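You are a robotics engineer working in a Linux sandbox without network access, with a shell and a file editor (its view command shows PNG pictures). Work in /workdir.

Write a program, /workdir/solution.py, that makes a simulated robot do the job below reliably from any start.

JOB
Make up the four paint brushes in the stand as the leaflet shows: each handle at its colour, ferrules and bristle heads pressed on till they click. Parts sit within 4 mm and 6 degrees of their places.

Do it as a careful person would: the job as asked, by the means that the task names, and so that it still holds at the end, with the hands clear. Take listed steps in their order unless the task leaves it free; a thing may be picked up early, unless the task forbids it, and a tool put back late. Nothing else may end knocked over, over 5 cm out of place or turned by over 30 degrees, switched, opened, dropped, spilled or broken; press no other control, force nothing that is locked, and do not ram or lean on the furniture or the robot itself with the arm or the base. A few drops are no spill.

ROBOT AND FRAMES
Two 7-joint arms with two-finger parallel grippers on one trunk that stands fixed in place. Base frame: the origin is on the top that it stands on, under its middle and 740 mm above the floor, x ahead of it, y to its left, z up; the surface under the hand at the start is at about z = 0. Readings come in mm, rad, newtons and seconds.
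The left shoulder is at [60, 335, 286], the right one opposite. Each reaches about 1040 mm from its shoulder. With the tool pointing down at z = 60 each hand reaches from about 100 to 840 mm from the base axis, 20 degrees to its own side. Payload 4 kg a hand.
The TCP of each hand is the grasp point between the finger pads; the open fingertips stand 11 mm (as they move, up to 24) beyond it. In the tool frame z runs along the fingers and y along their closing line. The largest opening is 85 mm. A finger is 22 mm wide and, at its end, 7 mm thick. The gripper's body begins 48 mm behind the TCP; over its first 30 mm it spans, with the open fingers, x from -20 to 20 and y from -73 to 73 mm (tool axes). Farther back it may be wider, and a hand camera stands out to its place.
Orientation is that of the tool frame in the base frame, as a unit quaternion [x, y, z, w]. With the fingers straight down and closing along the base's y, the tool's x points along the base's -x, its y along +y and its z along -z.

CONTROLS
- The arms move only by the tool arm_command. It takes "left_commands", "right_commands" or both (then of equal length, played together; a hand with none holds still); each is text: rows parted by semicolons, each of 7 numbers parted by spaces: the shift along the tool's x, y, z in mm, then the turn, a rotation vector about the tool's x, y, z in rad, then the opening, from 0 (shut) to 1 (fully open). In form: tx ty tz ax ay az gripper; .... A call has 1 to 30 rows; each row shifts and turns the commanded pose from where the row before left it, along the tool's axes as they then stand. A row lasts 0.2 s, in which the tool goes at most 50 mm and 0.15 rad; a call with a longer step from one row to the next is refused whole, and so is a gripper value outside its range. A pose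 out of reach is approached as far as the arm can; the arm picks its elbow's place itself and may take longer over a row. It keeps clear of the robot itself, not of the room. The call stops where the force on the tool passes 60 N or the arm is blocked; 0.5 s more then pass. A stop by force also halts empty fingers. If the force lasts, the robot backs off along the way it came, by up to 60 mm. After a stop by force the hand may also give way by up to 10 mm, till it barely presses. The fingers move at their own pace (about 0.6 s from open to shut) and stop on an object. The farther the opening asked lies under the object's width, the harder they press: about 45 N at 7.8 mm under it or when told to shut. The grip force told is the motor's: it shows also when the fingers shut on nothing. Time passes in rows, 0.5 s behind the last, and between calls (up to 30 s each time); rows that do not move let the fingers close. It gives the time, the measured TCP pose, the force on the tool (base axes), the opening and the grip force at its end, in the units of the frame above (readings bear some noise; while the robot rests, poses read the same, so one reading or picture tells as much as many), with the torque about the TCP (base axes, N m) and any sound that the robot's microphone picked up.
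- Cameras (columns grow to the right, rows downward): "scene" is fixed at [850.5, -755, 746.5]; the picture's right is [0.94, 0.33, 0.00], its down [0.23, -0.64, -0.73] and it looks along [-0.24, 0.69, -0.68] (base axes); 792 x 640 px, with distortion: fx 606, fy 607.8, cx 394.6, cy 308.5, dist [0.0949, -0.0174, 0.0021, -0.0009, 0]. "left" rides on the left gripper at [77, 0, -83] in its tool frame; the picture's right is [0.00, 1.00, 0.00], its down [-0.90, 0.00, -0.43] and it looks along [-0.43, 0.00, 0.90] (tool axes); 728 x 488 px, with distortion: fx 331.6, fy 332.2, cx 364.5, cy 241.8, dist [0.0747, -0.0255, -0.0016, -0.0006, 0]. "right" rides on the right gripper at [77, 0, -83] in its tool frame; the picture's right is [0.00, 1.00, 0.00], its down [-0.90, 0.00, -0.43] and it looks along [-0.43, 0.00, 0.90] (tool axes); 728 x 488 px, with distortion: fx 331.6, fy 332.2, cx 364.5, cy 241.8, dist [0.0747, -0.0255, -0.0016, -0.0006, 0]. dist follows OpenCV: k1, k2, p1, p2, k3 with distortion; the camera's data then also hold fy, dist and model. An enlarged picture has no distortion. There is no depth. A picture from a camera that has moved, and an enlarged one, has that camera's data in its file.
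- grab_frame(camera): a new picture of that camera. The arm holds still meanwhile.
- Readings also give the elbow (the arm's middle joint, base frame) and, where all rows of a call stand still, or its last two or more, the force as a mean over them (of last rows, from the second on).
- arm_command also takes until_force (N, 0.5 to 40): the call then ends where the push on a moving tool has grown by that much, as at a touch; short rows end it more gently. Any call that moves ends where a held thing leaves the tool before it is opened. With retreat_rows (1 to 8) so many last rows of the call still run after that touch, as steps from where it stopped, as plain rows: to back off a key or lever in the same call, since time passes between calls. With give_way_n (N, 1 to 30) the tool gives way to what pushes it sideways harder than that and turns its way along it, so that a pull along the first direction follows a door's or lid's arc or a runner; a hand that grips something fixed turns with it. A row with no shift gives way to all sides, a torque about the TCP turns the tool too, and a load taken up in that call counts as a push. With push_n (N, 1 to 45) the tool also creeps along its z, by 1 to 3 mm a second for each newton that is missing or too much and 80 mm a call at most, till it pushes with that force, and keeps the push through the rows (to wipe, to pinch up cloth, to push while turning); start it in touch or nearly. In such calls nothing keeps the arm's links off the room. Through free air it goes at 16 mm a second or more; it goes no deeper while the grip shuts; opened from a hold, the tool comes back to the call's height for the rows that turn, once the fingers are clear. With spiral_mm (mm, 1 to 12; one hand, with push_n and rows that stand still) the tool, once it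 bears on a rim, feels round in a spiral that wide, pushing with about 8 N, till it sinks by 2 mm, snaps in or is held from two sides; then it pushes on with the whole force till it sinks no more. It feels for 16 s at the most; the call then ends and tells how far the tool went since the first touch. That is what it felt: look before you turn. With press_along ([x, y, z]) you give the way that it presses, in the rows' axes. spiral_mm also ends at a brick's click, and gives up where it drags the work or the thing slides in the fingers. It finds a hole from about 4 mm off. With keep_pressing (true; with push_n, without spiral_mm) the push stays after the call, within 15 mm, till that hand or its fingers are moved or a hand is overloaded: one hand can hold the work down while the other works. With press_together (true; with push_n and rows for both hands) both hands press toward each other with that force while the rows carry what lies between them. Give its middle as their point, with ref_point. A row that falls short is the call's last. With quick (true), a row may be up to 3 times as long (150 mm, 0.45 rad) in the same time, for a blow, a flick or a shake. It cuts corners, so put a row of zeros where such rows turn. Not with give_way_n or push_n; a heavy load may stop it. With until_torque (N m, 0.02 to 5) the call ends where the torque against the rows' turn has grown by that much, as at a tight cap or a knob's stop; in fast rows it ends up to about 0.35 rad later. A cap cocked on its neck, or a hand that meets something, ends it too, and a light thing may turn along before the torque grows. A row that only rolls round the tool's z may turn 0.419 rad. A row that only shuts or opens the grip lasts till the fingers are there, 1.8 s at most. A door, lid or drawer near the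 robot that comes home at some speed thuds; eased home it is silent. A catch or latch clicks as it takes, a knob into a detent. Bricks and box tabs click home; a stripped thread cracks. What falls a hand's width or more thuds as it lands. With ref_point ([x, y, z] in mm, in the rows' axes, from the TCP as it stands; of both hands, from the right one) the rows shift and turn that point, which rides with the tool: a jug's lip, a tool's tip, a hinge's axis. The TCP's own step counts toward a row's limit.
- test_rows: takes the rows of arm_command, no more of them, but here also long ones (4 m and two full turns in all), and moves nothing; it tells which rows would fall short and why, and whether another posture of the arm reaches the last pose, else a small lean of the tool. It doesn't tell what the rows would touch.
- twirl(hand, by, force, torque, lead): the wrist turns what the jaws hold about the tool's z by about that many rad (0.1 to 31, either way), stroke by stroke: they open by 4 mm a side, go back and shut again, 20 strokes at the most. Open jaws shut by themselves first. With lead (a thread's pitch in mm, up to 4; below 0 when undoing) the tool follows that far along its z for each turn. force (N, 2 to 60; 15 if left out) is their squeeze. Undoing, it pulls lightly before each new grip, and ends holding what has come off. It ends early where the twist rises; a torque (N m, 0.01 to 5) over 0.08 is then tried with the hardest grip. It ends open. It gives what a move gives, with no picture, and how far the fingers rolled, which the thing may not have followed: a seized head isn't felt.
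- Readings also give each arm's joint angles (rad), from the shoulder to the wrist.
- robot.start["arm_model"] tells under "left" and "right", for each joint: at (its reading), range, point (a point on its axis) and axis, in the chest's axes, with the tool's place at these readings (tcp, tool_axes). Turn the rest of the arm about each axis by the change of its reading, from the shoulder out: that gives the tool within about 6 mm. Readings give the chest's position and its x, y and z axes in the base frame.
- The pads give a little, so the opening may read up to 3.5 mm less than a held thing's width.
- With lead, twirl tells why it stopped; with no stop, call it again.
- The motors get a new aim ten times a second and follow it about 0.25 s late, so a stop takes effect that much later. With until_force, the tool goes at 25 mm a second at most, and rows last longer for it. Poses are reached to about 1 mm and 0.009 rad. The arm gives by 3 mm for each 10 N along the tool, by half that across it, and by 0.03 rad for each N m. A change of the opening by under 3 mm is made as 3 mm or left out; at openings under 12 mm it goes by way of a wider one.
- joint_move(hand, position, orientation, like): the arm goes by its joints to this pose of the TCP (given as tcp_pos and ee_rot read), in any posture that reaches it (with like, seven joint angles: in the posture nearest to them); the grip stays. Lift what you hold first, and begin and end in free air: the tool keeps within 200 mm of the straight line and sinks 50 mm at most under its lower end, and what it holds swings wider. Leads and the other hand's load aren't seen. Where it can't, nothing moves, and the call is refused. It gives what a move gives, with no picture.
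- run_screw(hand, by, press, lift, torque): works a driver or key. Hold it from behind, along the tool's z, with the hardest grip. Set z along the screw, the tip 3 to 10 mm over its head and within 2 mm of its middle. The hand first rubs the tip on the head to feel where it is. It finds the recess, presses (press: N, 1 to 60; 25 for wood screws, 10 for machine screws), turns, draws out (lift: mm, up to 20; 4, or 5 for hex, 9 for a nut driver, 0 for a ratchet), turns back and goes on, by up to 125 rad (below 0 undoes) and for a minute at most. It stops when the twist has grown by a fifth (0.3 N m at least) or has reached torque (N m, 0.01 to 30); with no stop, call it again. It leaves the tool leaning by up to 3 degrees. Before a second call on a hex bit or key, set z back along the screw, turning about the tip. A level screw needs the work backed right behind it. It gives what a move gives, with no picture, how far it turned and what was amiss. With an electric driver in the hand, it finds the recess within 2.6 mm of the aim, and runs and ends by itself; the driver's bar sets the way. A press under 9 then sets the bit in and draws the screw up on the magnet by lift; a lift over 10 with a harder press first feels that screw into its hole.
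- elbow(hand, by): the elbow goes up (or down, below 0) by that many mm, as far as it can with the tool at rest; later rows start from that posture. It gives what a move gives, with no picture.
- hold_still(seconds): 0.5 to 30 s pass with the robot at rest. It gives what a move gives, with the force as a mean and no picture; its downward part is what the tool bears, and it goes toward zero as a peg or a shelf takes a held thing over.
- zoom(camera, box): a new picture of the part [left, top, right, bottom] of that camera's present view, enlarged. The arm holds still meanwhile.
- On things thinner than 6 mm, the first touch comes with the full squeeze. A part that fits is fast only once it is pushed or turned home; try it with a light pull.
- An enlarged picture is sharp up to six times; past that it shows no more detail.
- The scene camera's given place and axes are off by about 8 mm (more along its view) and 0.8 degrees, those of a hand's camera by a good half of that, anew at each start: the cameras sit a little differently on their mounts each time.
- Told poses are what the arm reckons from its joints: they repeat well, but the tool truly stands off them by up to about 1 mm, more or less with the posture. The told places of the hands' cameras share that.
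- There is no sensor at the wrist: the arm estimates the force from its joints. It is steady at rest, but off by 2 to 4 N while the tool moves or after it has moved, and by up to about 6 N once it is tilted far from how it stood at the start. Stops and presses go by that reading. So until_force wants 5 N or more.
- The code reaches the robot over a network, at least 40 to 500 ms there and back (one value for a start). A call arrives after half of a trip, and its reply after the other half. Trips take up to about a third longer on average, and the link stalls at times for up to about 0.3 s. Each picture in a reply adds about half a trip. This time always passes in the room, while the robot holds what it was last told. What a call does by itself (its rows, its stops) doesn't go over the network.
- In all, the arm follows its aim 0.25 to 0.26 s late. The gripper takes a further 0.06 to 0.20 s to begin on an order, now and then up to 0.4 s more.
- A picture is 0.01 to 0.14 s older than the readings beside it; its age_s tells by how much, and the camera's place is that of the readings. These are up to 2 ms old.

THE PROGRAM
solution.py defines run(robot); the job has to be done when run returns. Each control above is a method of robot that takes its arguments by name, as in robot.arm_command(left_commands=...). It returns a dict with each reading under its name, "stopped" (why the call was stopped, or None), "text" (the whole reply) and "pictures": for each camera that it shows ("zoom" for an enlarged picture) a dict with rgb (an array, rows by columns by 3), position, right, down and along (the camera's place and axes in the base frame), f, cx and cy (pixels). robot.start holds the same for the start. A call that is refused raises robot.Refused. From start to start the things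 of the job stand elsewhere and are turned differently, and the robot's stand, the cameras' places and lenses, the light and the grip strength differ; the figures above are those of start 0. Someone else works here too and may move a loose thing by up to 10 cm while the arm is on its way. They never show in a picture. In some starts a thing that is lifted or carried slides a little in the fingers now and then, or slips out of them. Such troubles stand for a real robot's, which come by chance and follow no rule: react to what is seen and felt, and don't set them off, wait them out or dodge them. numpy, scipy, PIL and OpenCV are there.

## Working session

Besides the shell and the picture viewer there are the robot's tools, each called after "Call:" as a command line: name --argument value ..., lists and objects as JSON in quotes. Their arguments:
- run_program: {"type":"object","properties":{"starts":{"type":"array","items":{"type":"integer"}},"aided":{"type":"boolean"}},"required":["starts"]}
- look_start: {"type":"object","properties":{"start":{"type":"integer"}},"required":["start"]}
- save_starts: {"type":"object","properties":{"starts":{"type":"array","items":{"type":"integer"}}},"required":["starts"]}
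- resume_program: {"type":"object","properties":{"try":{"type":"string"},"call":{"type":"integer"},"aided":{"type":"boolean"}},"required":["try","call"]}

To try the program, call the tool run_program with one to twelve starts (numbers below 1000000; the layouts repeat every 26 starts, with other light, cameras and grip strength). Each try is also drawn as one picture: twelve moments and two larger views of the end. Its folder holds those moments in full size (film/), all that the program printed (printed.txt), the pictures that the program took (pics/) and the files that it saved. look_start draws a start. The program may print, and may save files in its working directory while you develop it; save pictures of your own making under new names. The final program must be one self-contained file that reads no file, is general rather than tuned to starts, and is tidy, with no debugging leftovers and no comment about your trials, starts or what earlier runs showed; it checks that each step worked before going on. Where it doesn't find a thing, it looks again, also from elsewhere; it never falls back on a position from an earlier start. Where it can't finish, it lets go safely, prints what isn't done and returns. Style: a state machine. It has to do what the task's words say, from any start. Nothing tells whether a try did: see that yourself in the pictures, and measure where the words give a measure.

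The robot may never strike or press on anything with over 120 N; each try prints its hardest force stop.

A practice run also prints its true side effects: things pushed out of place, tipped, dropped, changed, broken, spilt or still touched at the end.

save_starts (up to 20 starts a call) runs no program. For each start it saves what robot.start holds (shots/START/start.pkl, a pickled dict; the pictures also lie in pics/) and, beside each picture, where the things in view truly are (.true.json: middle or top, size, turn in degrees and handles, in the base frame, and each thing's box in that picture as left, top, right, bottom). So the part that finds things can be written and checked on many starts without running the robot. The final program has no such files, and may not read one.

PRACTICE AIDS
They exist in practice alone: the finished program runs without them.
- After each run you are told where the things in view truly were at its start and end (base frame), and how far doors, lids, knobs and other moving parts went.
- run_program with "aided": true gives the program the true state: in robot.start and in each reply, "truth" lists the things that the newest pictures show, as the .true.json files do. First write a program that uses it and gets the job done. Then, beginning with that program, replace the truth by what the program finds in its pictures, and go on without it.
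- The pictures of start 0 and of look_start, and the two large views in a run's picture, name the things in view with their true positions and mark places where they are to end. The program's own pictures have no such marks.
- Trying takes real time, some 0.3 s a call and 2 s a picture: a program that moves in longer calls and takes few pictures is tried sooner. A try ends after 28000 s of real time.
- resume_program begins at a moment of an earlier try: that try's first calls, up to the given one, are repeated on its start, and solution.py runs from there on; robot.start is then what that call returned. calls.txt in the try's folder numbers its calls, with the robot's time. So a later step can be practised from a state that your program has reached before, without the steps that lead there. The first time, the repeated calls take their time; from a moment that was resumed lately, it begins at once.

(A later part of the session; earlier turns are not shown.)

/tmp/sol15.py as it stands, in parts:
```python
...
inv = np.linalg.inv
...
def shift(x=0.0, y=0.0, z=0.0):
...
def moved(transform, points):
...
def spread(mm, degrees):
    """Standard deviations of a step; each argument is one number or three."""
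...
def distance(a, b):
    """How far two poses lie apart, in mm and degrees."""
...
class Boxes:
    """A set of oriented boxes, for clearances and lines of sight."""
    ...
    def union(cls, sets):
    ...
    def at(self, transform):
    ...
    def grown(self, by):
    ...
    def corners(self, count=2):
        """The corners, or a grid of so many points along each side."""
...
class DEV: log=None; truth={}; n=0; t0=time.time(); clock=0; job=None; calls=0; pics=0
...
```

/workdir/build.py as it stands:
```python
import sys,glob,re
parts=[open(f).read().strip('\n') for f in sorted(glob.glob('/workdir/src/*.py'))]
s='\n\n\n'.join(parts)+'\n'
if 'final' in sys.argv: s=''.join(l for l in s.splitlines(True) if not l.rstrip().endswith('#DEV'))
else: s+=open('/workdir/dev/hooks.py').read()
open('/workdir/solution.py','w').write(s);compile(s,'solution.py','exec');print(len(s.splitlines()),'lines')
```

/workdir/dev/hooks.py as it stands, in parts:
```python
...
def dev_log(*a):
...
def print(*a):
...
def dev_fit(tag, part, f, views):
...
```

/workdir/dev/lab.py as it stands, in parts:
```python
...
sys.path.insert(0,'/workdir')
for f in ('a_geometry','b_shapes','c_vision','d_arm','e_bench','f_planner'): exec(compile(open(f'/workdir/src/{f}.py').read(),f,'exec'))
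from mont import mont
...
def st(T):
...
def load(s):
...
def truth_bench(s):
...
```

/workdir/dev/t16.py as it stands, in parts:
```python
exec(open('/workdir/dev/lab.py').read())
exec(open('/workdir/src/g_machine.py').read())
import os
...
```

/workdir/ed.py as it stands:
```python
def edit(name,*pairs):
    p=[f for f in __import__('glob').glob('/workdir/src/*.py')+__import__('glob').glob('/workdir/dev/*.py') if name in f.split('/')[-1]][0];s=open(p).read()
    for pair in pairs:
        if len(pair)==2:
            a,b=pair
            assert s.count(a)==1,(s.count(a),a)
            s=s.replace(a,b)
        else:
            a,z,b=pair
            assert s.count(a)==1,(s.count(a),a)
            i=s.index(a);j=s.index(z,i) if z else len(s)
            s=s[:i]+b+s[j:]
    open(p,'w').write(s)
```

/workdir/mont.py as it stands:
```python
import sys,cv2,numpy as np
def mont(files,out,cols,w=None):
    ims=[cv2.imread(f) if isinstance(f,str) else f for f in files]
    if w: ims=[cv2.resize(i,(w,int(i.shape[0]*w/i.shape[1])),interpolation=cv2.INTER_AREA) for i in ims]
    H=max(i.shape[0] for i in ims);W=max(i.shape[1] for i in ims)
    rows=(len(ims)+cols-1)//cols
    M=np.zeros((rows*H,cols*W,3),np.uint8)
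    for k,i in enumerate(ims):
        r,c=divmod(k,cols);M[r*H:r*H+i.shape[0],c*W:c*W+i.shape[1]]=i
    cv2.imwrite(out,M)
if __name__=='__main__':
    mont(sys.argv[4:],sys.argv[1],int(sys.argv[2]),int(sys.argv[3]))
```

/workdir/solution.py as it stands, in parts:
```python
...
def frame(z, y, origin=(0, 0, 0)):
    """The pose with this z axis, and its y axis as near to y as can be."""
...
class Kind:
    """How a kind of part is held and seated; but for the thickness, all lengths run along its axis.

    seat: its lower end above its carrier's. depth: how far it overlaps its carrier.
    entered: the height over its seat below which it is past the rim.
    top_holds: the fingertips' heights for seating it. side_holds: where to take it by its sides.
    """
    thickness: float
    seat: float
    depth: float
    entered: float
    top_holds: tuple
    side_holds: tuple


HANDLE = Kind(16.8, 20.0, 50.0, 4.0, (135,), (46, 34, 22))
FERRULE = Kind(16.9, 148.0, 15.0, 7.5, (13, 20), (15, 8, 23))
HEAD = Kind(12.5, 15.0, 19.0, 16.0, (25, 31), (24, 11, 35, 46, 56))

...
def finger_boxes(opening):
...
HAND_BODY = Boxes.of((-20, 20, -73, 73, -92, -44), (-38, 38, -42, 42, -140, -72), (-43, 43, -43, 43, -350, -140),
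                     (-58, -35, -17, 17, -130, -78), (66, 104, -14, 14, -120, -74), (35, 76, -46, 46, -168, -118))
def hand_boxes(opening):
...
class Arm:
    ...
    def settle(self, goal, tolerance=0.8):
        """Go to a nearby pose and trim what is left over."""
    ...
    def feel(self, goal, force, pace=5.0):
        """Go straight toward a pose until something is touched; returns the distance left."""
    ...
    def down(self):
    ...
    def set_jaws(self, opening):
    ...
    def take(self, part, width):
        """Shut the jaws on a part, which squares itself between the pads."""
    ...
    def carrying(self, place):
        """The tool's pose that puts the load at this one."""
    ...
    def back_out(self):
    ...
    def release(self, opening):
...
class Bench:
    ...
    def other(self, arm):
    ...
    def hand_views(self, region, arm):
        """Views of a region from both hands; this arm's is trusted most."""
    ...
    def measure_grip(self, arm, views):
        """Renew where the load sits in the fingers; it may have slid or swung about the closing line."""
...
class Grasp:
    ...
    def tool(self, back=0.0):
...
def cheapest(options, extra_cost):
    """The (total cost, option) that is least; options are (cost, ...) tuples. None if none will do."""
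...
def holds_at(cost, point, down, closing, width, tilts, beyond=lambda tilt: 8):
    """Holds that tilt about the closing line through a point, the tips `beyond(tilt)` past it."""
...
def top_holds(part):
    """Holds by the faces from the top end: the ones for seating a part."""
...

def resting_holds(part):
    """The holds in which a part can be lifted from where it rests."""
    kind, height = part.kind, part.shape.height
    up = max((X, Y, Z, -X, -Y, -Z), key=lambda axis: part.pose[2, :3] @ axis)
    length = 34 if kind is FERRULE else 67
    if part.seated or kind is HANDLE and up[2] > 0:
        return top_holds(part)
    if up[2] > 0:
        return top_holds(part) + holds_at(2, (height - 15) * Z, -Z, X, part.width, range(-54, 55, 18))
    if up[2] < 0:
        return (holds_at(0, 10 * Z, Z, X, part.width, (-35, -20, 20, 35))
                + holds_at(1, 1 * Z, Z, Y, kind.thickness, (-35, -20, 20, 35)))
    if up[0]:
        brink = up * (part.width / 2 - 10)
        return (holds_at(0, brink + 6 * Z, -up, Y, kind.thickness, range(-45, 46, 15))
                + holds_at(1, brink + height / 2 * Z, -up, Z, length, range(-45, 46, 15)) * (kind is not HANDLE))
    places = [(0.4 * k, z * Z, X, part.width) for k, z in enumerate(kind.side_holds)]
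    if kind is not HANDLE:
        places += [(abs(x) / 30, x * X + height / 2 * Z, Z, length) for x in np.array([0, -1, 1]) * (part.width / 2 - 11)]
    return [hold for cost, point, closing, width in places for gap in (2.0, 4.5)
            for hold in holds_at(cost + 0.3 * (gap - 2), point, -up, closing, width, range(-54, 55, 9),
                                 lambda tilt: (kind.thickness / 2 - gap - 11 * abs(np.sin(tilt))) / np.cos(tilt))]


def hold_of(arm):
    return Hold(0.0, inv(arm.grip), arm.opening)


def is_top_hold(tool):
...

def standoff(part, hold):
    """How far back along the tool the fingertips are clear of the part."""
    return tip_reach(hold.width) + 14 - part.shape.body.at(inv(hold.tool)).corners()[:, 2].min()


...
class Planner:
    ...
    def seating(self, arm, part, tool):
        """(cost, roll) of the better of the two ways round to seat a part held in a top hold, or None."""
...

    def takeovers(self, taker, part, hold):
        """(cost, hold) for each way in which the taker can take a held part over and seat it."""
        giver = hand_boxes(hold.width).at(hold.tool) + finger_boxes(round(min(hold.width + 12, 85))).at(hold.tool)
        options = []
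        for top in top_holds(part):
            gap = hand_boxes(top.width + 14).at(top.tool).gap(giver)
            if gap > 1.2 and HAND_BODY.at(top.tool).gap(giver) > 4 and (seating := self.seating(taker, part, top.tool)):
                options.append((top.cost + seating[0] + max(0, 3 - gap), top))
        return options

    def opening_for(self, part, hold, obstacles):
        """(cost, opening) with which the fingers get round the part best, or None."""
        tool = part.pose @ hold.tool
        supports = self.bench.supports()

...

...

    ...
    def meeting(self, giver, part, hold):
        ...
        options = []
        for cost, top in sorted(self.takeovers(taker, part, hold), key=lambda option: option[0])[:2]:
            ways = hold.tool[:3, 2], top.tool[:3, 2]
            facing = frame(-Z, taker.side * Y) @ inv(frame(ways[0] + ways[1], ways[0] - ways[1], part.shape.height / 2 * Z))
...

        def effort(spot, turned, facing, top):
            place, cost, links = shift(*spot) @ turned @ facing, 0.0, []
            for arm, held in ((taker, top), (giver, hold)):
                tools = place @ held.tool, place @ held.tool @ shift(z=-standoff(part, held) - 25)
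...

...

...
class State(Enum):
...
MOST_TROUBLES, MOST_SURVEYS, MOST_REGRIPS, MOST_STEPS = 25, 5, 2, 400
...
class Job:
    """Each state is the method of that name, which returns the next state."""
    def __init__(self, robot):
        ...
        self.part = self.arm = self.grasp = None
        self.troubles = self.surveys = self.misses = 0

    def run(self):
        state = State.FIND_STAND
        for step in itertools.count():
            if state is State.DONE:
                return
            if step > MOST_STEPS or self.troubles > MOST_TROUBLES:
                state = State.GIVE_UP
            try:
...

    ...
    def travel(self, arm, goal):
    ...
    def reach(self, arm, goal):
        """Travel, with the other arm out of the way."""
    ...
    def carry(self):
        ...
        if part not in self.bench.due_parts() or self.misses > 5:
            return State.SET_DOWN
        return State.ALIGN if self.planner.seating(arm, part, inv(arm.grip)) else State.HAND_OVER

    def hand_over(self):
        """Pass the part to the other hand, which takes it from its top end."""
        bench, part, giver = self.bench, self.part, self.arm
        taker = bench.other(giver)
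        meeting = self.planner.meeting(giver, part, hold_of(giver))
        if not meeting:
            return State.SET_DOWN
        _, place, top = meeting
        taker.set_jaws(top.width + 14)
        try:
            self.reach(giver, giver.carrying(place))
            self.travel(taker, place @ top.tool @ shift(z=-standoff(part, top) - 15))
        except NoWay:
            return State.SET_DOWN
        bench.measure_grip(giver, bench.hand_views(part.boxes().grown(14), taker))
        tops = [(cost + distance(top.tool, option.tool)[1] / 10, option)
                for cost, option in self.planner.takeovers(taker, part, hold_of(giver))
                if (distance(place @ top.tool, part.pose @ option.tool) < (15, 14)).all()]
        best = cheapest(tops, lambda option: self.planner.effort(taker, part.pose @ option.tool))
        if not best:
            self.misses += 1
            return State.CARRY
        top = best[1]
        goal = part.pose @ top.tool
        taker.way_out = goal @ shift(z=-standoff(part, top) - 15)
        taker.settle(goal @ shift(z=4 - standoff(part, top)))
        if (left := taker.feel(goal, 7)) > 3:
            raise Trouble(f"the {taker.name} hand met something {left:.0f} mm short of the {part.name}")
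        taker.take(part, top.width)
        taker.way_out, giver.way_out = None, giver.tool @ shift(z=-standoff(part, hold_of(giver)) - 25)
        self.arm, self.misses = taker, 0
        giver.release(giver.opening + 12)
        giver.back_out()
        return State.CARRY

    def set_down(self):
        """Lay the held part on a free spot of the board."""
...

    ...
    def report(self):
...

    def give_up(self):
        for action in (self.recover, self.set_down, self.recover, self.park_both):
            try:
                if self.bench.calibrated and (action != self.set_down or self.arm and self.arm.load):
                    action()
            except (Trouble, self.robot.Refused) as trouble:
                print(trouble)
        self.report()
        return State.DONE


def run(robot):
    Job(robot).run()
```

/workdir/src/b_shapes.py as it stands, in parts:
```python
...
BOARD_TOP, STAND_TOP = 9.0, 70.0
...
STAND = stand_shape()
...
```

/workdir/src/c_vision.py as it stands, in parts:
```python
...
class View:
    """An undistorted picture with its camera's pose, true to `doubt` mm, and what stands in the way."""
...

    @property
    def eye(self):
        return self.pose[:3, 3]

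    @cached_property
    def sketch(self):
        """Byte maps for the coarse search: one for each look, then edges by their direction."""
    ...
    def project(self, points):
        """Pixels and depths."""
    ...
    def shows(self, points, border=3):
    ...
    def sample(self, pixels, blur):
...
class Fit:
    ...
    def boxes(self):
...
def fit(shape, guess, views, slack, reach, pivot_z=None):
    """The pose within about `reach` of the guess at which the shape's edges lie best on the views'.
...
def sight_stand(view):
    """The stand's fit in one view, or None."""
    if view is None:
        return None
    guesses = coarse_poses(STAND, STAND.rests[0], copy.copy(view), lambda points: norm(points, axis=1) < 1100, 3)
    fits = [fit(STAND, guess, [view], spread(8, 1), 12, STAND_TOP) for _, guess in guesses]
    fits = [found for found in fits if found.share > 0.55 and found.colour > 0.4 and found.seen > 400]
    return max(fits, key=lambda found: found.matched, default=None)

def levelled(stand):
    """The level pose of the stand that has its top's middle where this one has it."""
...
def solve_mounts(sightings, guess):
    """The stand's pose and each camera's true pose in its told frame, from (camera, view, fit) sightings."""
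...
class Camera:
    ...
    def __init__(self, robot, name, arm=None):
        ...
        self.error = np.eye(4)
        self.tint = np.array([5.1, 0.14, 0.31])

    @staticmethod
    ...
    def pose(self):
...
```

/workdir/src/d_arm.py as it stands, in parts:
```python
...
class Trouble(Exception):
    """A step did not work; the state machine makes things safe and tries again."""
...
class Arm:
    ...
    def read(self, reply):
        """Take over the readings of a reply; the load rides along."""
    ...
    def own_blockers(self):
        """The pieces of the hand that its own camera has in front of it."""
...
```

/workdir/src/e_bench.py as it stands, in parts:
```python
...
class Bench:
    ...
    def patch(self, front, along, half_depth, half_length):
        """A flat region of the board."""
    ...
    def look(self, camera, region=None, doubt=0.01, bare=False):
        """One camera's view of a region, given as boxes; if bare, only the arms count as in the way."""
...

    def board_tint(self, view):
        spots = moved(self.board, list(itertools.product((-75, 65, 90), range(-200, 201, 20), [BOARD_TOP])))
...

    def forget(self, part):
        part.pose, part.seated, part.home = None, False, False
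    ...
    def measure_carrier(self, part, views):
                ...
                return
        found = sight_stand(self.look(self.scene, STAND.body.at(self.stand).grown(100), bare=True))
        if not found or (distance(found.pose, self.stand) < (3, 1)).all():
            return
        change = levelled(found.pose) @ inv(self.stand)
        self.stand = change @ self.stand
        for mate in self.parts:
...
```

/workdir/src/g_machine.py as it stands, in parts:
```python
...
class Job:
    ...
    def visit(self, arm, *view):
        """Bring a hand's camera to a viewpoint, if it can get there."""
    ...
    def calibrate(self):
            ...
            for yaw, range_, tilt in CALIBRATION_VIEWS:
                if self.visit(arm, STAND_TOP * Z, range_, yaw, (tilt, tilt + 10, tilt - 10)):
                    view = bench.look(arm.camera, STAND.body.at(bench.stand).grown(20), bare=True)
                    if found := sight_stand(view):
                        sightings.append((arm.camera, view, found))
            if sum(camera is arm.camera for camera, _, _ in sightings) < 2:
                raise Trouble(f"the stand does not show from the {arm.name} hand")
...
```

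Call:
save_starts --starts '[1018,1019,1020,1021,1022,1023,1024,1025,1026,1027,1028,1029,1030,1031,1032,1033,1034,1035,1036,1037]'

```text
shots/1018: start.pkl, pics/000_scene.true.json, pics/000_right.true.json, pics/000_left.true.json
shots/1019: start.pkl, pics/000_scene.true.json, pics/000_right.true.json, pics/000_left.true.json
shots/1020: start.pkl, pics/000_scene.true.json, pics/000_right.true.json, pics/000_left.true.json
shots/1021: start.pkl, pics/000_scene.true.json, pics/000_right.true.json, pics/000_left.true.json
shots/1022: start.pkl, pics/000_scene.true.json, pics/000_right.true.json, pics/000_left.true.json
shots/1023: start.pkl, pics/000_scene.true.json, pics/000_right.true.json, pics/000_left.true.json
shots/1024: start.pkl, pics/000_scene.true.json, pics/000_right.true.json, pics/000_left.true.json
shots/1025: start.pkl, pics/000_scene.true.json, pics/000_right.true.json, pics/000_left.true.json
shots/1026: start.pkl, pics/000_scene.true.json, pics/000_right.true.json, pics/000_left.true.json
shots/1027: start.pkl, pics/000_scene.true.json, pics/000_right.true.json, pics/000_left.true.json
shots/1028: start.pkl, pics/000_scene.true.json, pics/000_right.true.json, pics/000_left.true.json
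shots/1029: start.pkl, pics/000_scene.true.json, pics/000_right.true.json, pics/000_left.true.json
shots/1030: start.pkl, pics/000_scene.true.json, pics/000_right.true.json, pics/000_left.true.json
shots/1031: start.pkl, pics/000_scene.true.json, pics/000_right.true.json, pics/000_left.true.json
shots/1032: start.pkl, pics/000_scene.true.json, pics/000_right.true.json, pics/000_left.true.json
shots/1033: start.pkl, pics/000_scene.true.json, pics/000_right.true.json, pics/000_left.true.json
shots/1034: start.pkl, pics/000_scene.true.json, pics/000_right.true.json, pics/000_left.true.json
shots/1035: start.pkl, pics/000_scene.true.json, pics/000_right.true.json, pics/000_left.true.json
shots/1036: start.pkl, pics/000_scene.true.json, pics/000_right.true.json, pics/000_left.true.json
shots/1037: start.pkl, pics/000_scene.true.json, pics/000_right.true.json, pics/000_left.true.json
```

Call:
save_starts --starts '[1038,1039,1040,1041,1042,1043,1044,1045,1046,1047,1048,1049,1050,1051,1052,1053,1054,1055,1056,1057]'

```text
shots/1038: start.pkl, pics/000_scene.true.json, pics/000_right.true.json, pics/000_left.true.json
shots/1039: start.pkl, pics/000_scene.true.json, pics/000_right.true.json, pics/000_left.true.json
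shots/1040: start.pkl, pics/000_scene.true.json, pics/000_right.true.json, pics/000_left.true.json
shots/1041: start.pkl, pics/000_scene.true.json, pics/000_right.true.json, pics/000_left.true.json
shots/1042: start.pkl, pics/000_scene.true.json, pics/000_right.true.json, pics/000_left.true.json
shots/1043: start.pkl, pics/000_scene.true.json, pics/000_right.true.json, pics/000_left.true.json
shots/1044: start.pkl, pics/000_scene.true.json, pics/000_right.true.json, pics/000_left.true.json
shots/1045: start.pkl, pics/000_scene.true.json, pics/000_right.true.json, pics/000_left.true.json
shots/1046: start.pkl, pics/000_scene.true.json, pics/000_right.true.json, pics/000_left.true.json
shots/1047: start.pkl, pics/000_scene.true.json, pics/000_right.true.json, pics/000_left.true.json
shots/1048: start.pkl, pics/000_scene.true.json, pics/000_right.true.json, pics/000_left.true.json
shots/1049: start.pkl, pics/000_scene.true.json, pics/000_right.true.json, pics/000_left.true.json
shots/1050: start.pkl, pics/000_scene.true.json, pics/000_right.true.json, pics/000_left.true.json
shots/1051: start.pkl, pics/000_scene.true.json, pics/000_right.true.json, pics/000_left.true.json
shots/1052: start.pkl, pics/000_scene.true.json, pics/000_right.true.json, pics/000_left.true.json
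shots/1053: start.pkl, pics/000_scene.true.json, pics/000_right.true.json, pics/000_left.true.json
shots/1054: start.pkl, pics/000_scene.true.json, pics/000_right.true.json, pics/000_left.true.json
shots/1055: start.pkl, pics/000_scene.true.json, pics/000_right.true.json, pics/000_left.true.json
shots/1056: start.pkl, pics/000_scene.true.json, pics/000_right.true.json, pics/000_left.true.json
shots/1057: start.pkl, pics/000_scene.true.json, pics/000_right.true.json, pics/000_left.true.json
```

Call:
save_starts --starts '[1058,1059,1060,1061,1062,1063,1064,1065,1066,1067,1068,1069,1070,1071,1072,1073,1074,1075,1076,1077]'

```text
shots/1058: start.pkl, pics/000_scene.true.json, pics/000_right.true.json, pics/000_left.true.json
shots/1059: start.pkl, pics/000_scene.true.json, pics/000_right.true.json, pics/000_left.true.json
shots/1060: start.pkl, pics/000_scene.true.json, pics/000_right.true.json, pics/000_left.true.json
shots/1061: start.pkl, pics/000_scene.true.json, pics/000_right.true.json, pics/000_left.true.json
shots/1062: start.pkl, pics/000_scene.true.json, pics/000_right.true.json, pics/000_left.true.json
shots/1063: start.pkl, pics/000_scene.true.json, pics/000_right.true.json, pics/000_left.true.json
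shots/1064: start.pkl, pics/000_scene.true.json, pics/000_right.true.json, pics/000_left.true.json
shots/1065: start.pkl, pics/000_scene.true.json, pics/000_right.true.json, pics/000_left.true.json
shots/1066: start.pkl, pics/000_scene.true.json, pics/000_right.true.json, pics/000_left.true.json
shots/1067: start.pkl, pics/000_scene.true.json, pics/000_right.true.json, pics/000_left.true.json
shots/1068: start.pkl, pics/000_scene.true.json, pics/000_right.true.json, pics/000_left.true.json
shots/1069: start.pkl, pics/000_scene.true.json, pics/000_right.true.json, pics/000_left.true.json
shots/1070: start.pkl, pics/000_scene.true.json, pics/000_right.true.json, pics/000_left.true.json
shots/1071: start.pkl, pics/000_scene.true.json, pics/000_right.true.json, pics/000_left.true.json
shots/1072: start.pkl, pics/000_scene.true.json, pics/000_right.true.json, pics/000_left.true.json
shots/1073: start.pkl, pics/000_scene.true.json, pics/000_right.true.json, pics/000_left.true.json
shots/1074: start.pkl, pics/000_scene.true.json, pics/000_right.true.json, pics/000_left.true.json
shots/1075: start.pkl, pics/000_scene.true.json, pics/000_right.true.json, pics/000_left.true.json
shots/1076: start.pkl, pics/000_scene.true.json, pics/000_right.true.json, pics/000_left.true.json
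shots/1077: start.pkl, pics/000_scene.true.json, pics/000_right.true.json, pics/000_left.true.json
```

```bash
cd /workdir && cat > dev/t23.py <<'EOF'
exec(open('/workdir/dev/lab.py').read())
S=sorted(int(d.split('/')[-1]) for d in glob.glob('shots/*'))[int(sys.argv[1])::2];R=[]
for s in S:
    b=truth_bench(s);start=b.scene.robot.start
    for c in b.cameras:
        p=dict(start['pictures'][c.name]);K=np.array([[p['f'],0,p['cx']],[0,p.get('fy',p['f']),p['cy']],[0,0,1]]);K2=K.copy();K2[1,1]=p['f']
        p['rgb']=cv2.undistort(p['rgb'],K,np.array(p['dist']),None,K2)
        bl=Boxes.union(a.own_blockers() if a is c.arm else a.boxes() for a in b.arms)
        v=View(p,c.pose,bl,c.tint);sp=moved(b.board,list(itertools.product((-75,65,90),range(-200,201,20),[9])));sp=sp[v.shows(sp)]
        tint=np.median(v.sample(v.project(sp)[0],2),0) if len(sp)>15 else np.full(3,np.nan)
        F=sight_stand(v);vis=v.shows(STAND.body.at(b.board).corners(4)).mean()
        R.append((s,c.name,tint,vis,F and np.r_[F.share,F.firmness,F.colour,st(inv(b.board@shift(z=70))@F.pose@shift(z=70))]))
pickle.dump(R,open(f'/tmp/r{sys.argv[1]}.pkl','wb'))
EOF
cat > dev/t24.py <<'EOF'
import pickle,numpy as np
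np.set_printoptions(precision=2,suppress=True,linewidth=200)
R=sum((pickle.load(open(f'/tmp/r{k}.pkl','rb')) for k in (0,1)),[])
for n in ('left','right','scene'):
    r=[x for x in R if x[1]==n];T=np.array([x[2] for x in r]);F=np.array([x[4] for x in r if x[4] is not None])
    print(n,len(r),'found',len(F),'tint mean',np.nanmean(T,0),'sd',np.nanstd(T,0),'min',np.nanmin(T,0),'max',np.nanmax(T,0))
    print('   fit min',F.min(0),'\n   max',F.max(0),'\n   sd',F.std(0))
    print('   missed',[(x[0],round(float(x[3]),1),x[2].round(2).astype(float).round(2).tolist()) for x in r if x[4] is None and x[3]>.7][:14])
print('none',[s for s in {x[0] for x in R} if all(x[4] is None for x in R if x[0]==s)])
EOF
(python dev/t23.py 0 & python dev/t23.py 1; wait); python dev/t24.py
```

```text
left 110 found 105 tint mean [-0.06 -0.   -0.  ] sd [0.11 0.03 0.03] min [-0.31 -0.09 -0.08] max [0.34 0.08 0.07]
   fit min [  0.75   0.6    0.46 -11.56  -8.83 -10.64  -0.7   -0.72  -0.75] 
   max [ 0.89  0.78  0.98  9.84  7.73 14.23  0.6   0.78  0.52] 
   sd [0.02 0.03 0.12 4.06 3.38 4.89 0.28 0.31 0.26]
   missed []
right 110 found 106 tint mean [-0.06 -0.   -0.  ] sd [0.09 0.03 0.04] min [-0.43 -0.11 -0.14] max [0.18 0.08 0.08]
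   fit min [  0.77   0.62   0.46 -12.78 -12.94 -12.97  -0.72  -0.76  -0.83] 
   max [ 0.88  0.77  0.97  8.43  8.97 11.11  0.91  0.8   0.82] 
   sd [0.03 0.03 0.13 3.81 3.82 5.05 0.29 0.3  0.33]
   missed []
scene 110 found 110 tint mean [-0.08  0.01  0.01] sd [0.12 0.03 0.04] min [-0.5  -0.08 -0.07] max [0.15 0.09 0.11]
   fit min [  0.84   0.73   0.75 -23.75 -26.14 -18.51  -1.2   -1.15  -0.92] 
   max [ 0.89  0.84  0.98 16.69 24.28 21.93  0.95  1.26  1.05] 
   sd [ 0.01  0.02  0.04  7.77 10.19  9.31  0.43  0.44  0.46]
   missed []
none []
```

```bash
cd /workdir && cat > /tmp/e1.py <<'EOF'
from ed import edit
edit('c_vision',
("    fits = [found for found in fits if found.share > 0.55 and found.colour > 0.4 and found.seen > 400]\n",
 "    fits = [found for found in fits if found.outline > 0.55 and found.colour > 0.4 and found.seen > 400]\n"),
("""    if view is None:
        return None
    guesses""","    guesses"),
("        self.tint = np.array([5.1, 0.14, 0.31])\n","        self.board_colours = [(5.05, 0.14, 0.31)]\n"),
("""    @property
    def carrier(self):""","""    @property
    def tint(self):
        return np.median(self.board_colours, axis=0)

    @property
    def carrier(self):"""))
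edit('e_bench',
("    def board_tint(self, view):","    def forget(self",
'''    def balance(self, camera, view):
        """Learn from a new view how the board looks to its camera, and take that cast out of the view."""
        spots = moved(self.board, list(itertools.product((-75, 65, 90), range(-200, 201, 20), [BOARD_TOP])))
        spots, old_tint = spots[view.shows(spots)], camera.tint
        if len(spots):
            camera.board_colours.extend(view.sample(view.project(spots)[0], 2) + old_tint)
            view.colours += np.float32(old_tint - camera.tint)

    def sighting(self, camera, margin):
        """(camera, view, fit) of the stand, sought within a margin round its known place; or None."""
        view = self.look(camera, STAND.body.at(self.stand).grown(margin), bare=True)
        if view and not self.calibrated:
            self.balance(camera, view)
        found = view and sight_stand(view)
        return found and (camera, view, found)

    def calibrate_hands(self, sightings):
        self.stand, errors = solve_mounts(sightings, levelled(sightings[0][2].pose))
        self.board = self.stand
        for camera, error in errors.items():
            camera.error = camera.error @ error

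    def calibrate_scene(self):
        """Set the scene camera so that it sees the stand where the hands' cameras do: roughly, then by the whole board."""
        def correct(camera, view, found):
            camera.error = camera.error @ inv(view.pose) @ self.stand @ inv(found.pose) @ view.pose

        if not (sighting := self.sighting(self.scene, 80)):
            raise Trouble("the stand does not show from the scene camera")
        correct(*sighting)
        regions = STAND.body.at(self.stand).grown(25), self.patch(65, 230, 200, 230), self.patch(65, -230, 200, 230)
        views = [view for region in regions if (view := self.look(self.scene, region, bare=True))]
        for view in views:
            self.balance(self.scene, view)
        found = fit(STAND, self.stand, views, spread(12, 1), 8, STAND_TOP)
        dev_fit("scene", None, found, views)  #DEV
        if found.outline < 0.55:
            raise Trouble("the scene camera does not see the stand where the hands' cameras do")
        correct(self.scene, views[0], found)
        self.calibrated = True

'''),
("""        found = sight_stand(self.look(self.scene, STAND.body.at(self.stand).grown(100), bare=True))
        if not found or (distance(found.pose, self.stand) < (3, 1)).all():
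            return
        change = levelled(found.pose) @ inv(self.stand)
""","""        sighting = self.sighting(self.scene, 100)
        if not sighting or (distance(sighting[2].pose, self.stand) < (3, 1)).all():
            return
        change = levelled(sighting[2].pose) @ inv(self.stand)
"""))
edit('g_machine',
("""                if self.visit(arm, STAND_TOP * Z, range_, yaw, (tilt, tilt + 10, tilt - 10)):
                    view = bench.look(arm.camera, STAND.body.at(bench.stand).grown(20), bare=True)
                    if found := sight_stand(view):
                        sightings.append((arm.camera, view, found))
""","""                there = self.visit(arm, STAND_TOP * Z, range_, yaw, (tilt, tilt + 10, tilt - 10))
                if there and (sighting := bench.sighting(arm.camera, 20)):
                    sightings.append(sighting)
"""))
EOF
PYTHONPATH=. python /tmp/e1.py; sed -n 70,80p runs/018_start32/calls.txt | cut -c1-200; ls runs/018_start32/pics/*.png | wc -l; ls runs/018_start32/pics/*.png | xargs -n1 basename | cut -c1-3 | head -60 | tr '\n' ' '; cat mont.py
```

```text
70 158.1 s zoom
71 158.3 s zoom
72 159.8 s arm_command
73 161.8 s arm_command
74 163.5 s arm_command
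75 164.9 s arm_command
76 166.9 s arm_command
77 171.8 s arm_command
78 174.2 s arm_command
79 176.6 s arm_command
80 176.7 s zoom
152
000 000 000 001 017 020 024 027 035 038 045 048 051 056 058 066 069 070 071 073 078 082 083 084 089 090 101 102 113 114 123 124 131 132 142 143 153 154 164 165 172 173 177 178 182 183 195 196 208 209 219 220 225 226 241 242 254 255 263 264 import sys,cv2,numpy as np
def mont(files,out,cols,w=None):
    ims=[cv2.imread(f) if isinstance(f,str) else f for f in files]
    if w: ims=[cv2.resize(i,(w,int(i.shape[0]*w/i.shape[1])),interpolation=cv2.INTER_AREA) for i in ims]
    H=max(i.shape[0] for i in ims);W=max(i.shape[1] for i in ims)
    rows=(len(ims)+cols-1)//cols
    M=np.zeros((rows*H,cols*W,3),np.uint8)
    for k,i in enumerate(ims):
        r,c=divmod(k,cols);M[r*H:r*H+i.shape[0],c*W:c*W+i.shape[1]]=i
    cv2.imwrite(out,M)
if __name__=='__main__':
    mont(sys.argv[4:],sys.argv[1],int(sys.argv[2]),int(sys.argv[3]))
```

```bash
cd /workdir && python mont.py m1.png 5 280 runs/018_start32/pics/{082,083,084,089,090,101,102,113,114,123,124,131,132,142,143,153,154,164,165,172,173,177,178,182,183}_zoom.png
```

```text
(no output)
```

View /workdir/m1.png

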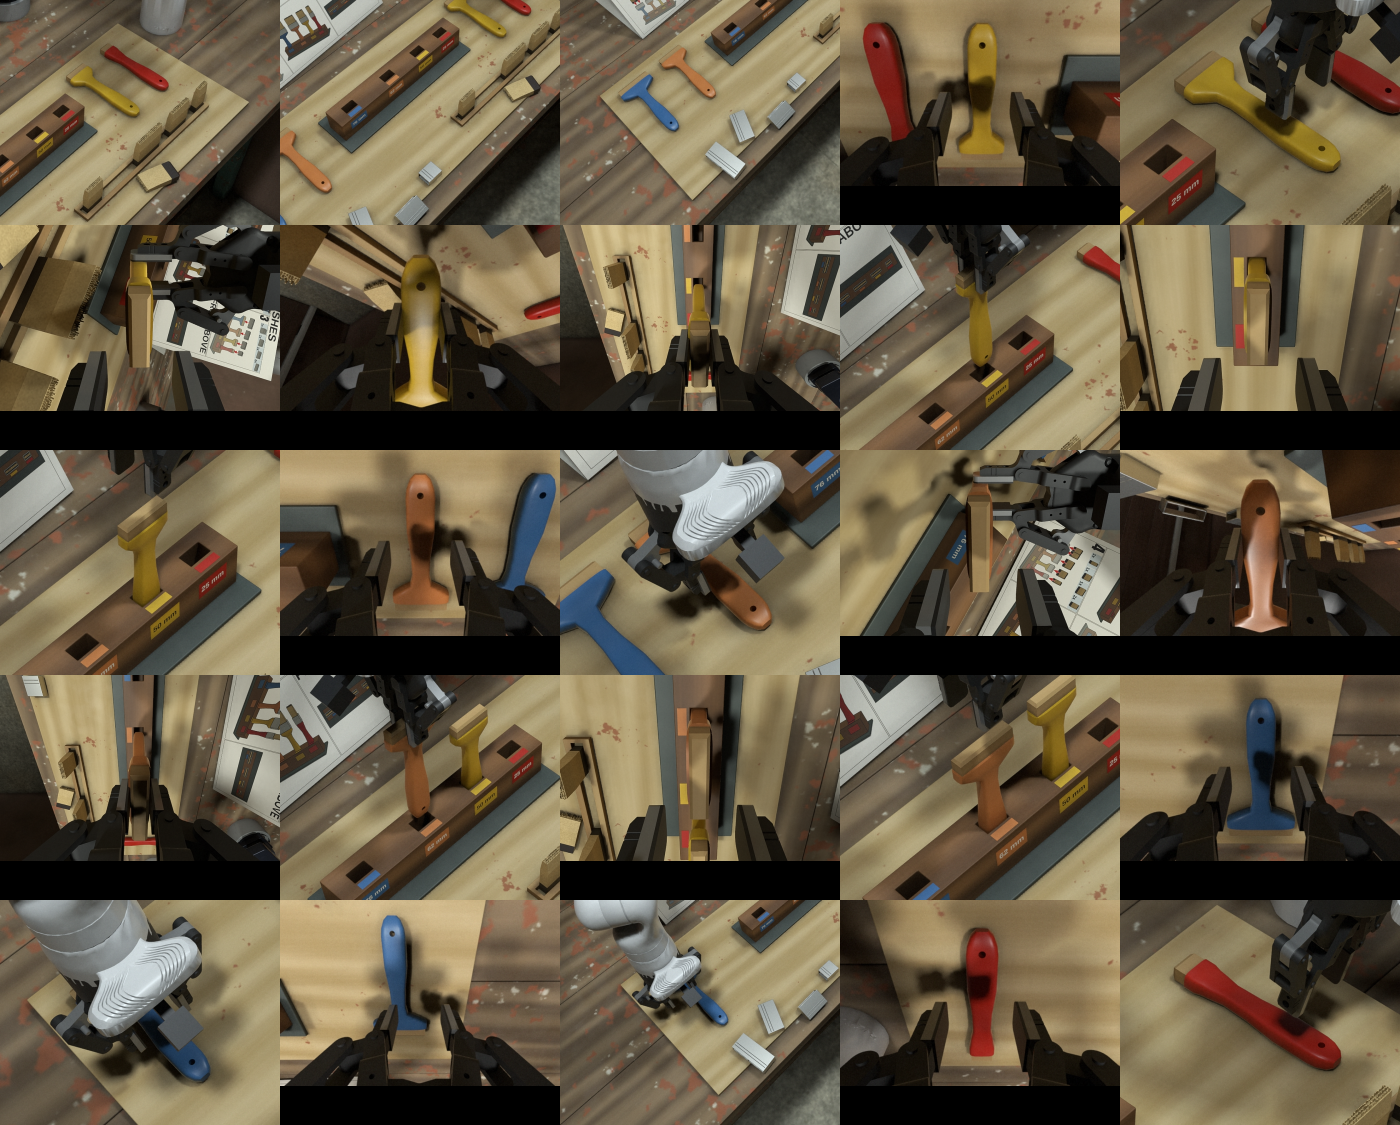

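```bash
cd /workdir && cat > /tmp/e1.py <<'EOF'
from ed import edit
edit('f_planner',
("def resting_holds(part):","def hold_of(arm):",
'''def flat_holds(part, up):
    """Holds by the sides or the ends, from the face that is up: the ones for a part that lies flat."""
    kind = part.kind
    places = [(0.4 * k, z * Z, X, part.width) for k, z in enumerate(kind.side_holds)]
    if kind is not HANDLE:
        places += [(abs(x) / 30, x * X + part.shape.height / 2 * Z, Z, kind.length)
                   for x in np.array([0, -1, 1]) * (part.width / 2 - 11)]
    return [hold for cost, point, closing, width in places for gap in (2.0, 4.5)
            for hold in holds_at(cost + 0.3 * (gap - 2), point, -up, closing, width, range(-54, 55, 9),
                                 lambda tilt: (kind.thickness / 2 - gap - 11 * abs(np.sin(tilt))) / np.cos(tilt))]


def resting_holds(part):
    """The holds in which a part can be lifted from where it rests."""
    kind, height = part.kind, part.shape.height
    up = max((X, Y, Z, -X, -Y, -Z), key=lambda axis: part.pose[2, :3] @ axis)
    if part.seated or kind is HANDLE and up[2] > 0:
        return top_holds(part)
    if up[2] > 0:
        return top_holds(part) + holds_at(2, (height - 15) * Z, -Z, X, part.width, range(-54, 55, 18))
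    if up[2] < 0:
        return (holds_at(0, 10 * Z, Z, X, part.width, (-35, -20, 20, 35))
                + holds_at(1, 1 * Z, Z, Y, kind.thickness, (-35, -20, 20, 35)))
    if up[0]:
        brink = up * (part.width / 2 - 10)
        return (holds_at(0, brink + 6 * Z, -up, Y, kind.thickness, range(-45, 46, 15))
                + holds_at(1, brink + height / 2 * Z, -up, Z, kind.length, range(-45, 46, 15)) * (kind is not HANDLE))
    return flat_holds(part, up)


'''),
("""def standoff(part, hold):""",'''def dangles(part, hold):
    """Whether this is a handle held from its top end, which can be neither stood nor laid on the board."""
    return part.kind is HANDLE and is_top_hold(hold.tool)


def standoff(part, hold):'''),
("    def takeovers(self","    def opening_for",
'''    def takeovers(self, taker, part, hold):
        """(cost, hold) for each way in which the taker can take a part over to seat it or, if it dangles, to lay it down."""
        giver = hand_boxes(hold.width).at(hold.tool) + finger_boxes(round(min(hold.width + 12, 85))).at(hold.tool)
        back, options = dangles(part, hold), []
        for new in flat_holds(part, Y) + flat_holds(part, -Y) if back else top_holds(part):
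            gap = hand_boxes(new.width + 14).at(new.tool).gap(giver)
            if gap > 1.2 and HAND_BODY.at(new.tool).gap(giver) > 4:
                onward = [0] if back else self.seating(taker, part, new.tool)
                if onward:
                    options.append((new.cost + onward[0] + max(0, 3 - gap), new))
        return options

'''),
("        for cost, top in sorted(self.takeovers(taker, part, hold), key=lambda option: option[0])[:2]:\n","            place, cost, links",
'''        takeovers = sorted(self.takeovers(taker, part, hold), key=lambda option: option[0])
        for cost, new in takeovers[:4 if dangles(part, hold) else 2]:
            ways = hold.tool[:3, 2], new.tool[:3, 2]
            facing = frame(-Z, taker.side * Y) @ inv(frame(ways[0] + ways[1], ways[0] - ways[1], part.shape.height / 2 * Z))
            options += [(cost + spot_cost + turn_cost, spot, turned, facing, new)
                        for spot_cost, spot in spots for turn_cost, turned in turns]

        def effort(spot, turned, facing, new):
'''),
("((taker, top), (giver, hold))","((taker, new), (giver, hold))"))
edit('b_shapes',
("    thickness: float\n    seat: float","    thickness: float\n    length: float\n    seat: float"),
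("Kind(16.8, 20.0,","Kind(16.8, 163.0, 20.0,"),("Kind(16.9, 148.0","Kind(16.9, 34.0, 148.0"),("Kind(12.5, 15.0","Kind(12.5, 67.0, 15.0"))
edit('g_machine',
("""        self.troubles = self.surveys = self.misses = 0
""","""        self.steps = self.troubles = self.surveys = self.misses = 0
        self.given_up = False
"""),
("""        for step in itertools.count():
            if state is State.DONE:
                return
            if step > MOST_STEPS or self.troubles > MOST_TROUBLES:
""","""        while state is not State.DONE:
            self.steps += 1
            if self.steps > MOST_STEPS or self.troubles > MOST_TROUBLES:
"""),
("""            return State.SET_DOWN
        return State.ALIGN if""","""            return State.HAND_OVER if dangles(part, hold_of(arm)) else State.SET_DOWN
        return State.ALIGN if"""),
("    def hand_over(self):","    def set_down(self):",
'''    def hand_over(self):
        """Pass the part to the other hand: from a hold by its sides to one from its top end, or back."""
        bench, part, giver = self.bench, self.part, self.arm
        taker = bench.other(giver)
        meeting = self.planner.meeting(giver, part, hold_of(giver))
        if not meeting:
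            return State.SET_DOWN
        _, place, hold = meeting
        taker.set_jaws(hold.width + 14)
        try:
            self.reach(giver, giver.carrying(place))
            self.travel(taker, place @ hold.tool @ shift(z=-standoff(part, hold) - 15))
        except NoWay:
            return State.SET_DOWN
        bench.measure_grip(giver, bench.hand_views(part.boxes().grown(14), taker))
        holds = [(cost + distance(hold.tool, option.tool)[1] / 10, option)
                 for cost, option in self.planner.takeovers(taker, part, hold_of(giver))
                 if (distance(place @ hold.tool, part.pose @ option.tool) < (15, 14)).all()]
        best = cheapest(holds, lambda option: self.planner.effort(taker, part.pose @ option.tool))
        if not best:
            self.misses += 1
            return State.CARRY
        hold = best[1]
        goal = part.pose @ hold.tool
        taker.way_out = goal @ shift(z=-standoff(part, hold) - 15)
        taker.settle(goal @ shift(z=4 - standoff(part, hold)))
        if (left := taker.feel(goal, 7)) > 3:
            raise Trouble(f"the {taker.name} hand met something {left:.0f} mm short of the {part.name}")
        taker.take(part, hold.width)
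        taker.way_out, giver.way_out = None, giver.tool @ shift(z=-standoff(part, hold_of(giver)) - 25)
        self.arm, self.misses = taker, 0
        giver.release(giver.opening + 12)
        giver.back_out()
        return State.CARRY

'''),
("    def give_up(self):","def run(robot):",
'''    def give_up(self):
        """Leave the rest undone, lay down what is held and clear the hands; if that fails too, stop."""
        if self.given_up or not self.bench.calibrated:
            self.report()
            return State.DONE
        self.given_up, self.steps, self.troubles = True, 0, 0
        for part in self.bench.parts:
            part.skipped, part.regrips = True, MOST_REGRIPS
        return State.RECOVER


'''))
EOF
PYTHONPATH=. python /tmp/e1.py
cat >> dev/hooks.py <<'EOF'
FAULTS=0
if FAULTS:
    _insert=Job.insert;_seen={}
    def insert(self):
        k=_seen[self.part.name]=_seen.get(self.part.name,0)+1;n=list(_seen).index(self.part.name)
        if n==0 and k==1: dev_log('!!! test handback');self.misses=6;return State.CARRY
        if n==3: dev_log('!!! test giveup');self.troubles=99;return State.CARRY
        return _insert(self)
    Job.insert=insert
EOF
python build.py && sed -i 's/^FAULTS=0/FAULTS=1/' solution.py
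```

```text
2271 lines
```

Call:
run_program --starts '[30,34,0,2]' --aided true

```text
start 30: the program ran to its end; ended at 535 s after 272 calls; force stops 0; side effects: none; picture: runs/023_start30/film.png
truly, at the start (base frame, mm): blue brush handle middle [217.0, -181.0, 17.0], turned 45.0 degrees; orange brush handle middle [291.0, -107.0, 17.0], turned 45.0 degrees; yellow brush handle middle [652.0, 253.0, 17.0], turned 45.0 degrees; red brush handle middle [715.0, 317.0, 17.0], turned 45.0 degrees; double tin ferrule middle [343.0, -340.0, 18.0], turned -32.0 degrees; twin bristle head middle [632.0, -45.0, 15.0], turned 106.0 degrees; twin bristle head middle [697.0, 19.0, 15.0], turned -18.0 degrees; wide tin ferrule middle [402.0, -211.0, 26.0], turned 45.0 degrees; wide bristle head middle [713.0, 101.0, 44.0], turned 45.0 degrees; medium tin ferrule middle [453.0, -79.0, 18.0], turned -109.0 degrees; medium bristle head middle [774.0, 162.0, 44.0], turned 45.0 degrees; narrow tin ferrule middle [561.0, -96.0, 18.0], turned -67.0 degrees; narrow bristle head middle [822.0, 209.0, 44.0], turned 45.0 degrees; brush leaflet middle [381.0, 342.0, 133.0], turned 43.0 degrees; brush stand middle [472.0, 72.0, 40.0], turned 45.0 degrees; brush job board middle [508.0, 37.0, 9.0], turned 45.0 degrees
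truly, at the end (base frame, mm): blue brush handle middle [383.0, -16.0, 102.0], turned -135.0 degrees; orange brush handle middle [455.0, 55.0, 102.0], turned -135.0 degrees; yellow brush handle middle [514.0, 114.0, 102.0], turned -135.0 degrees; red brush handle middle [609.0, 78.0, 17.0], turned 135.0 degrees; double tin ferrule middle [343.0, -340.0, 18.0], turned -32.0 degrees; twin bristle head middle [632.0, -45.0, 15.0], turned 106.0 degrees; twin bristle head middle [697.0, 19.0, 15.0], turned -18.0 degrees; wide tin ferrule middle [402.0, -211.0, 26.0], turned 45.0 degrees; wide bristle head middle [713.0, 101.0, 44.0], turned 45.0 degrees; medium tin ferrule middle [453.0, -79.0, 18.0], turned -109.0 degrees; medium bristle head middle [774.0, 162.0, 44.0], turned 45.0 degrees; narrow tin ferrule middle [561.0, -96.0, 18.0], turned -67.0 degrees; narrow bristle head middle [822.0, 209.0, 44.0], turned 45.0 degrees; brush leaflet middle [381.0, 342.0, 133.0], turned 43.0 degrees; brush stand middle [472.0, 72.0, 40.0], turned 45.0 degrees
Not home: red handle, double ferrule, wide ferrule, medium ferrule, narrow ferrule, first twin head, second twin head, wide head, medium head, narrow head

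start 34: the program ran to its end; ended at 516 s after 271 calls; force stops 0; side effects: none; picture: runs/023_start34/film.png
truly, at the start (base frame, mm): blue brush handle middle [217.0, -181.0, 17.0], turned 45.0 degrees; orange brush handle middle [291.0, -107.0, 17.0], turned 45.0 degrees; yellow brush handle middle [652.0, 253.0, 17.0], turned 45.0 degrees; red brush handle middle [715.0, 317.0, 17.0], turned 45.0 degrees; double tin ferrule middle [319.0, -340.0, 18.0], turned 17.0 degrees; twin bristle head middle [677.0, -44.0, 13.0], turned -147.0 degrees; twin bristle head middle [717.0, 0.0, 13.0], turned 109.0 degrees; wide tin ferrule middle [381.0, -206.0, 18.0], turned 47.0 degrees; wide bristle head middle [713.0, 101.0, 44.0], turned 45.0 degrees; medium tin ferrule middle [477.0, -193.0, 18.0], turned 62.0 degrees; medium bristle head middle [774.0, 162.0, 44.0], turned 45.0 degrees; narrow tin ferrule middle [570.0, -122.0, 18.0], turned -37.0 degrees; narrow bristle head middle [822.0, 209.0, 44.0], turned 45.0 degrees; brush leaflet middle [280.0, 224.0, 133.0], turned 45.0 degrees; brush stand middle [472.0, 72.0, 40.0], turned 45.0 degrees; brush job board middle [508.0, 37.0, 9.0], turned 45.0 degrees
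truly, at the end (base frame, mm): blue brush handle middle [384.0, -16.0, 102.0], turned -135.0 degrees; orange brush handle middle [455.0, 55.0, 102.0], turned -135.0 degrees; yellow brush handle middle [515.0, 115.0, 102.0], turned -135.0 degrees; red brush handle middle [502.0, -27.0, 17.0], turned -45.0 degrees; double tin ferrule middle [319.0, -340.0, 18.0], turned 17.0 degrees; twin bristle head middle [677.0, -44.0, 13.0], turned -147.0 degrees; twin bristle head middle [717.0, 0.0, 13.0], turned 109.0 degrees; wide tin ferrule middle [381.0, -206.0, 18.0], turned 47.0 degrees; wide bristle head middle [714.0, 101.0, 44.0], turned 45.0 degrees; medium tin ferrule middle [477.0, -193.0, 18.0], turned 62.0 degrees; medium bristle head middle [774.0, 162.0, 44.0], turned 45.0 degrees; narrow tin ferrule middle [570.0, -122.0, 18.0], turned -37.0 degrees; narrow bristle head middle [822.0, 209.0, 44.0], turned 45.0 degrees; brush leaflet middle [280.0, 224.0, 133.0], turned 45.0 degrees; brush stand middle [472.0, 72.0, 40.0], turned 45.0 degrees
Not home: red handle, double ferrule, wide ferrule, medium ferrule, narrow ferrule, first twin head, second twin head, wide head, medium head, narrow head

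start 0: the program ran to its end; ended at 478 s after 252 calls; force stops 0; side effects: none; picture: runs/023_start0/film.png
truly, at the start (base frame, mm): blue brush handle middle [482.0, -375.0, 17.0], turned 90.0 degrees; orange brush handle middle [482.0, -270.0, 17.0], turned 90.0 degrees; yellow brush handle middle [481.0, 240.0, 17.0], turned 90.0 degrees; red brush handle middle [481.0, 330.0, 17.0], turned 90.0 degrees; double tin ferrule middle [680.0, -425.0, 18.0], turned 9.0 degrees; twin bristle head middle [633.0, 30.0, 44.0], turned 90.0 degrees; twin bristle head middle [703.0, 48.0, 14.0], turned 103.0 degrees; wide tin ferrule middle [648.0, -223.0, 18.0], turned 157.0 degrees; wide bristle head middle [633.0, 176.0, 44.0], turned 90.0 degrees; medium tin ferrule middle [573.0, -183.0, 18.0], turned 140.0 degrees; medium bristle head middle [633.0, 262.0, 44.0], turned 90.0 degrees; narrow tin ferrule middle [613.0, -41.0, 18.0], turned 174.0 degrees; narrow bristle head middle [633.0, 330.0, 44.0], turned 90.0 degrees; brush stand middle [483.0, -15.0, 40.0], turned 90.0 degrees; brush job board middle [533.0, -15.0, 9.0], turned 90.0 degrees; brush leaflet middle [200.0, -47.0, 133.0], turned 82.0 degrees
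truly, at the end (base frame, mm): blue brush handle middle [483.0, -139.0, 102.0], turned -90.0 degrees; orange brush handle middle [483.0, -39.0, 102.0], turned -90.0 degrees; yellow brush handle middle [575.0, 133.0, 17.0], turned 0.0 degrees; red brush handle middle [483.0, 114.0, 102.0], turned -90.0 degrees; double tin ferrule middle [680.0, -425.0, 18.0], turned 9.0 degrees; twin bristle head middle [633.0, 30.0, 44.0], turned 90.0 degrees; twin bristle head middle [703.0, 48.0, 14.0], turned 102.0 degrees; wide tin ferrule middle [648.0, -223.0, 18.0], turned 157.0 degrees; wide bristle head middle [633.0, 176.0, 44.0], turned 90.0 degrees; medium tin ferrule middle [573.0, -183.0, 18.0], turned 140.0 degrees; medium bristle head middle [633.0, 262.0, 44.0], turned 90.0 degrees; narrow tin ferrule middle [613.0, -41.0, 18.0], turned 174.0 degrees; narrow bristle head middle [633.0, 330.0, 44.0], turned 90.0 degrees
PICK: the yellow handle slipped out of the left hand
Not home: yellow handle, double ferrule, wide ferrule, medium ferrule, narrow ferrule, first twin head, second twin head, wide head, medium head, narrow head

start 2: the program ran to its end; ended at 507 s after 263 calls; force stops 0; side effects: none; picture: runs/023_start2/film.png
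truly, at the start (base frame, mm): blue brush handle middle [676.0, -278.0, 17.0], turned 135.0 degrees; orange brush handle middle [602.0, -204.0, 17.0], turned 135.0 degrees; yellow brush handle middle [241.0, 157.0, 17.0], turned 135.0 degrees; red brush handle middle [178.0, 220.0, 17.0], turned 135.0 degrees; double tin ferrule middle [843.0, -150.0, 18.0], turned -63.0 degrees; twin bristle head middle [497.0, 115.0, 44.0], turned 135.0 degrees; twin bristle head middle [363.0, 143.0, 15.0], turned -143.0 degrees; wide tin ferrule middle [664.0, -80.0, 18.0], turned -150.0 degrees; wide bristle head middle [394.0, 218.0, 44.0], turned 135.0 degrees; medium tin ferrule middle [596.0, -62.0, 18.0], turned 89.0 degrees; medium bristle head middle [333.0, 279.0, 44.0], turned 135.0 degrees; narrow tin ferrule middle [653.0, 47.0, 18.0], turned 157.0 degrees; narrow bristle head middle [285.0, 327.0, 44.0], turned 135.0 degrees; brush leaflet middle [278.0, -220.0, 133.0], turned 133.0 degrees; brush stand middle [423.0, -23.0, 40.0], turned 135.0 degrees; brush job board middle [458.0, 13.0, 9.0], turned 135.0 degrees
truly, at the end (base frame, mm): blue brush handle middle [511.0, -111.0, 102.0], turned -45.0 degrees; orange brush handle middle [440.0, -40.0, 102.0], turned -45.0 degrees; yellow brush handle middle [380.0, 20.0, 102.0], turned -45.0 degrees; red brush handle middle [487.0, 43.0, 17.0], turned 45.0 degrees; double tin ferrule middle [843.0, -150.0, 18.0], turned -63.0 degrees; twin bristle head middle [497.0, 115.0, 44.0], turned 135.0 degrees; twin bristle head middle [363.0, 143.0, 15.0], turned -143.0 degrees; wide tin ferrule middle [664.0, -80.0, 18.0], turned -150.0 degrees; wide bristle head middle [394.0, 218.0, 44.0], turned 135.0 degrees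; medium tin ferrule middle [596.0, -62.0, 18.0], turned 89.0 degrees; medium bristle head middle [333.0, 279.0, 44.0], turned 135.0 degrees; narrow tin ferrule middle [653.0, 47.0, 18.0], turned 157.0 degrees; narrow bristle head middle [285.0, 327.0, 44.0], turned 135.0 degrees; brush leaflet middle [278.0, -220.0, 133.0], turned 133.0 degrees; brush stand middle [423.0, -23.0, 40.0], turned 135.0 degrees
Not home: red handle, double ferrule, wide ferrule, medium ferrule, narrow ferrule, first twin head, second twin head, wide head, medium head, narrow head
```

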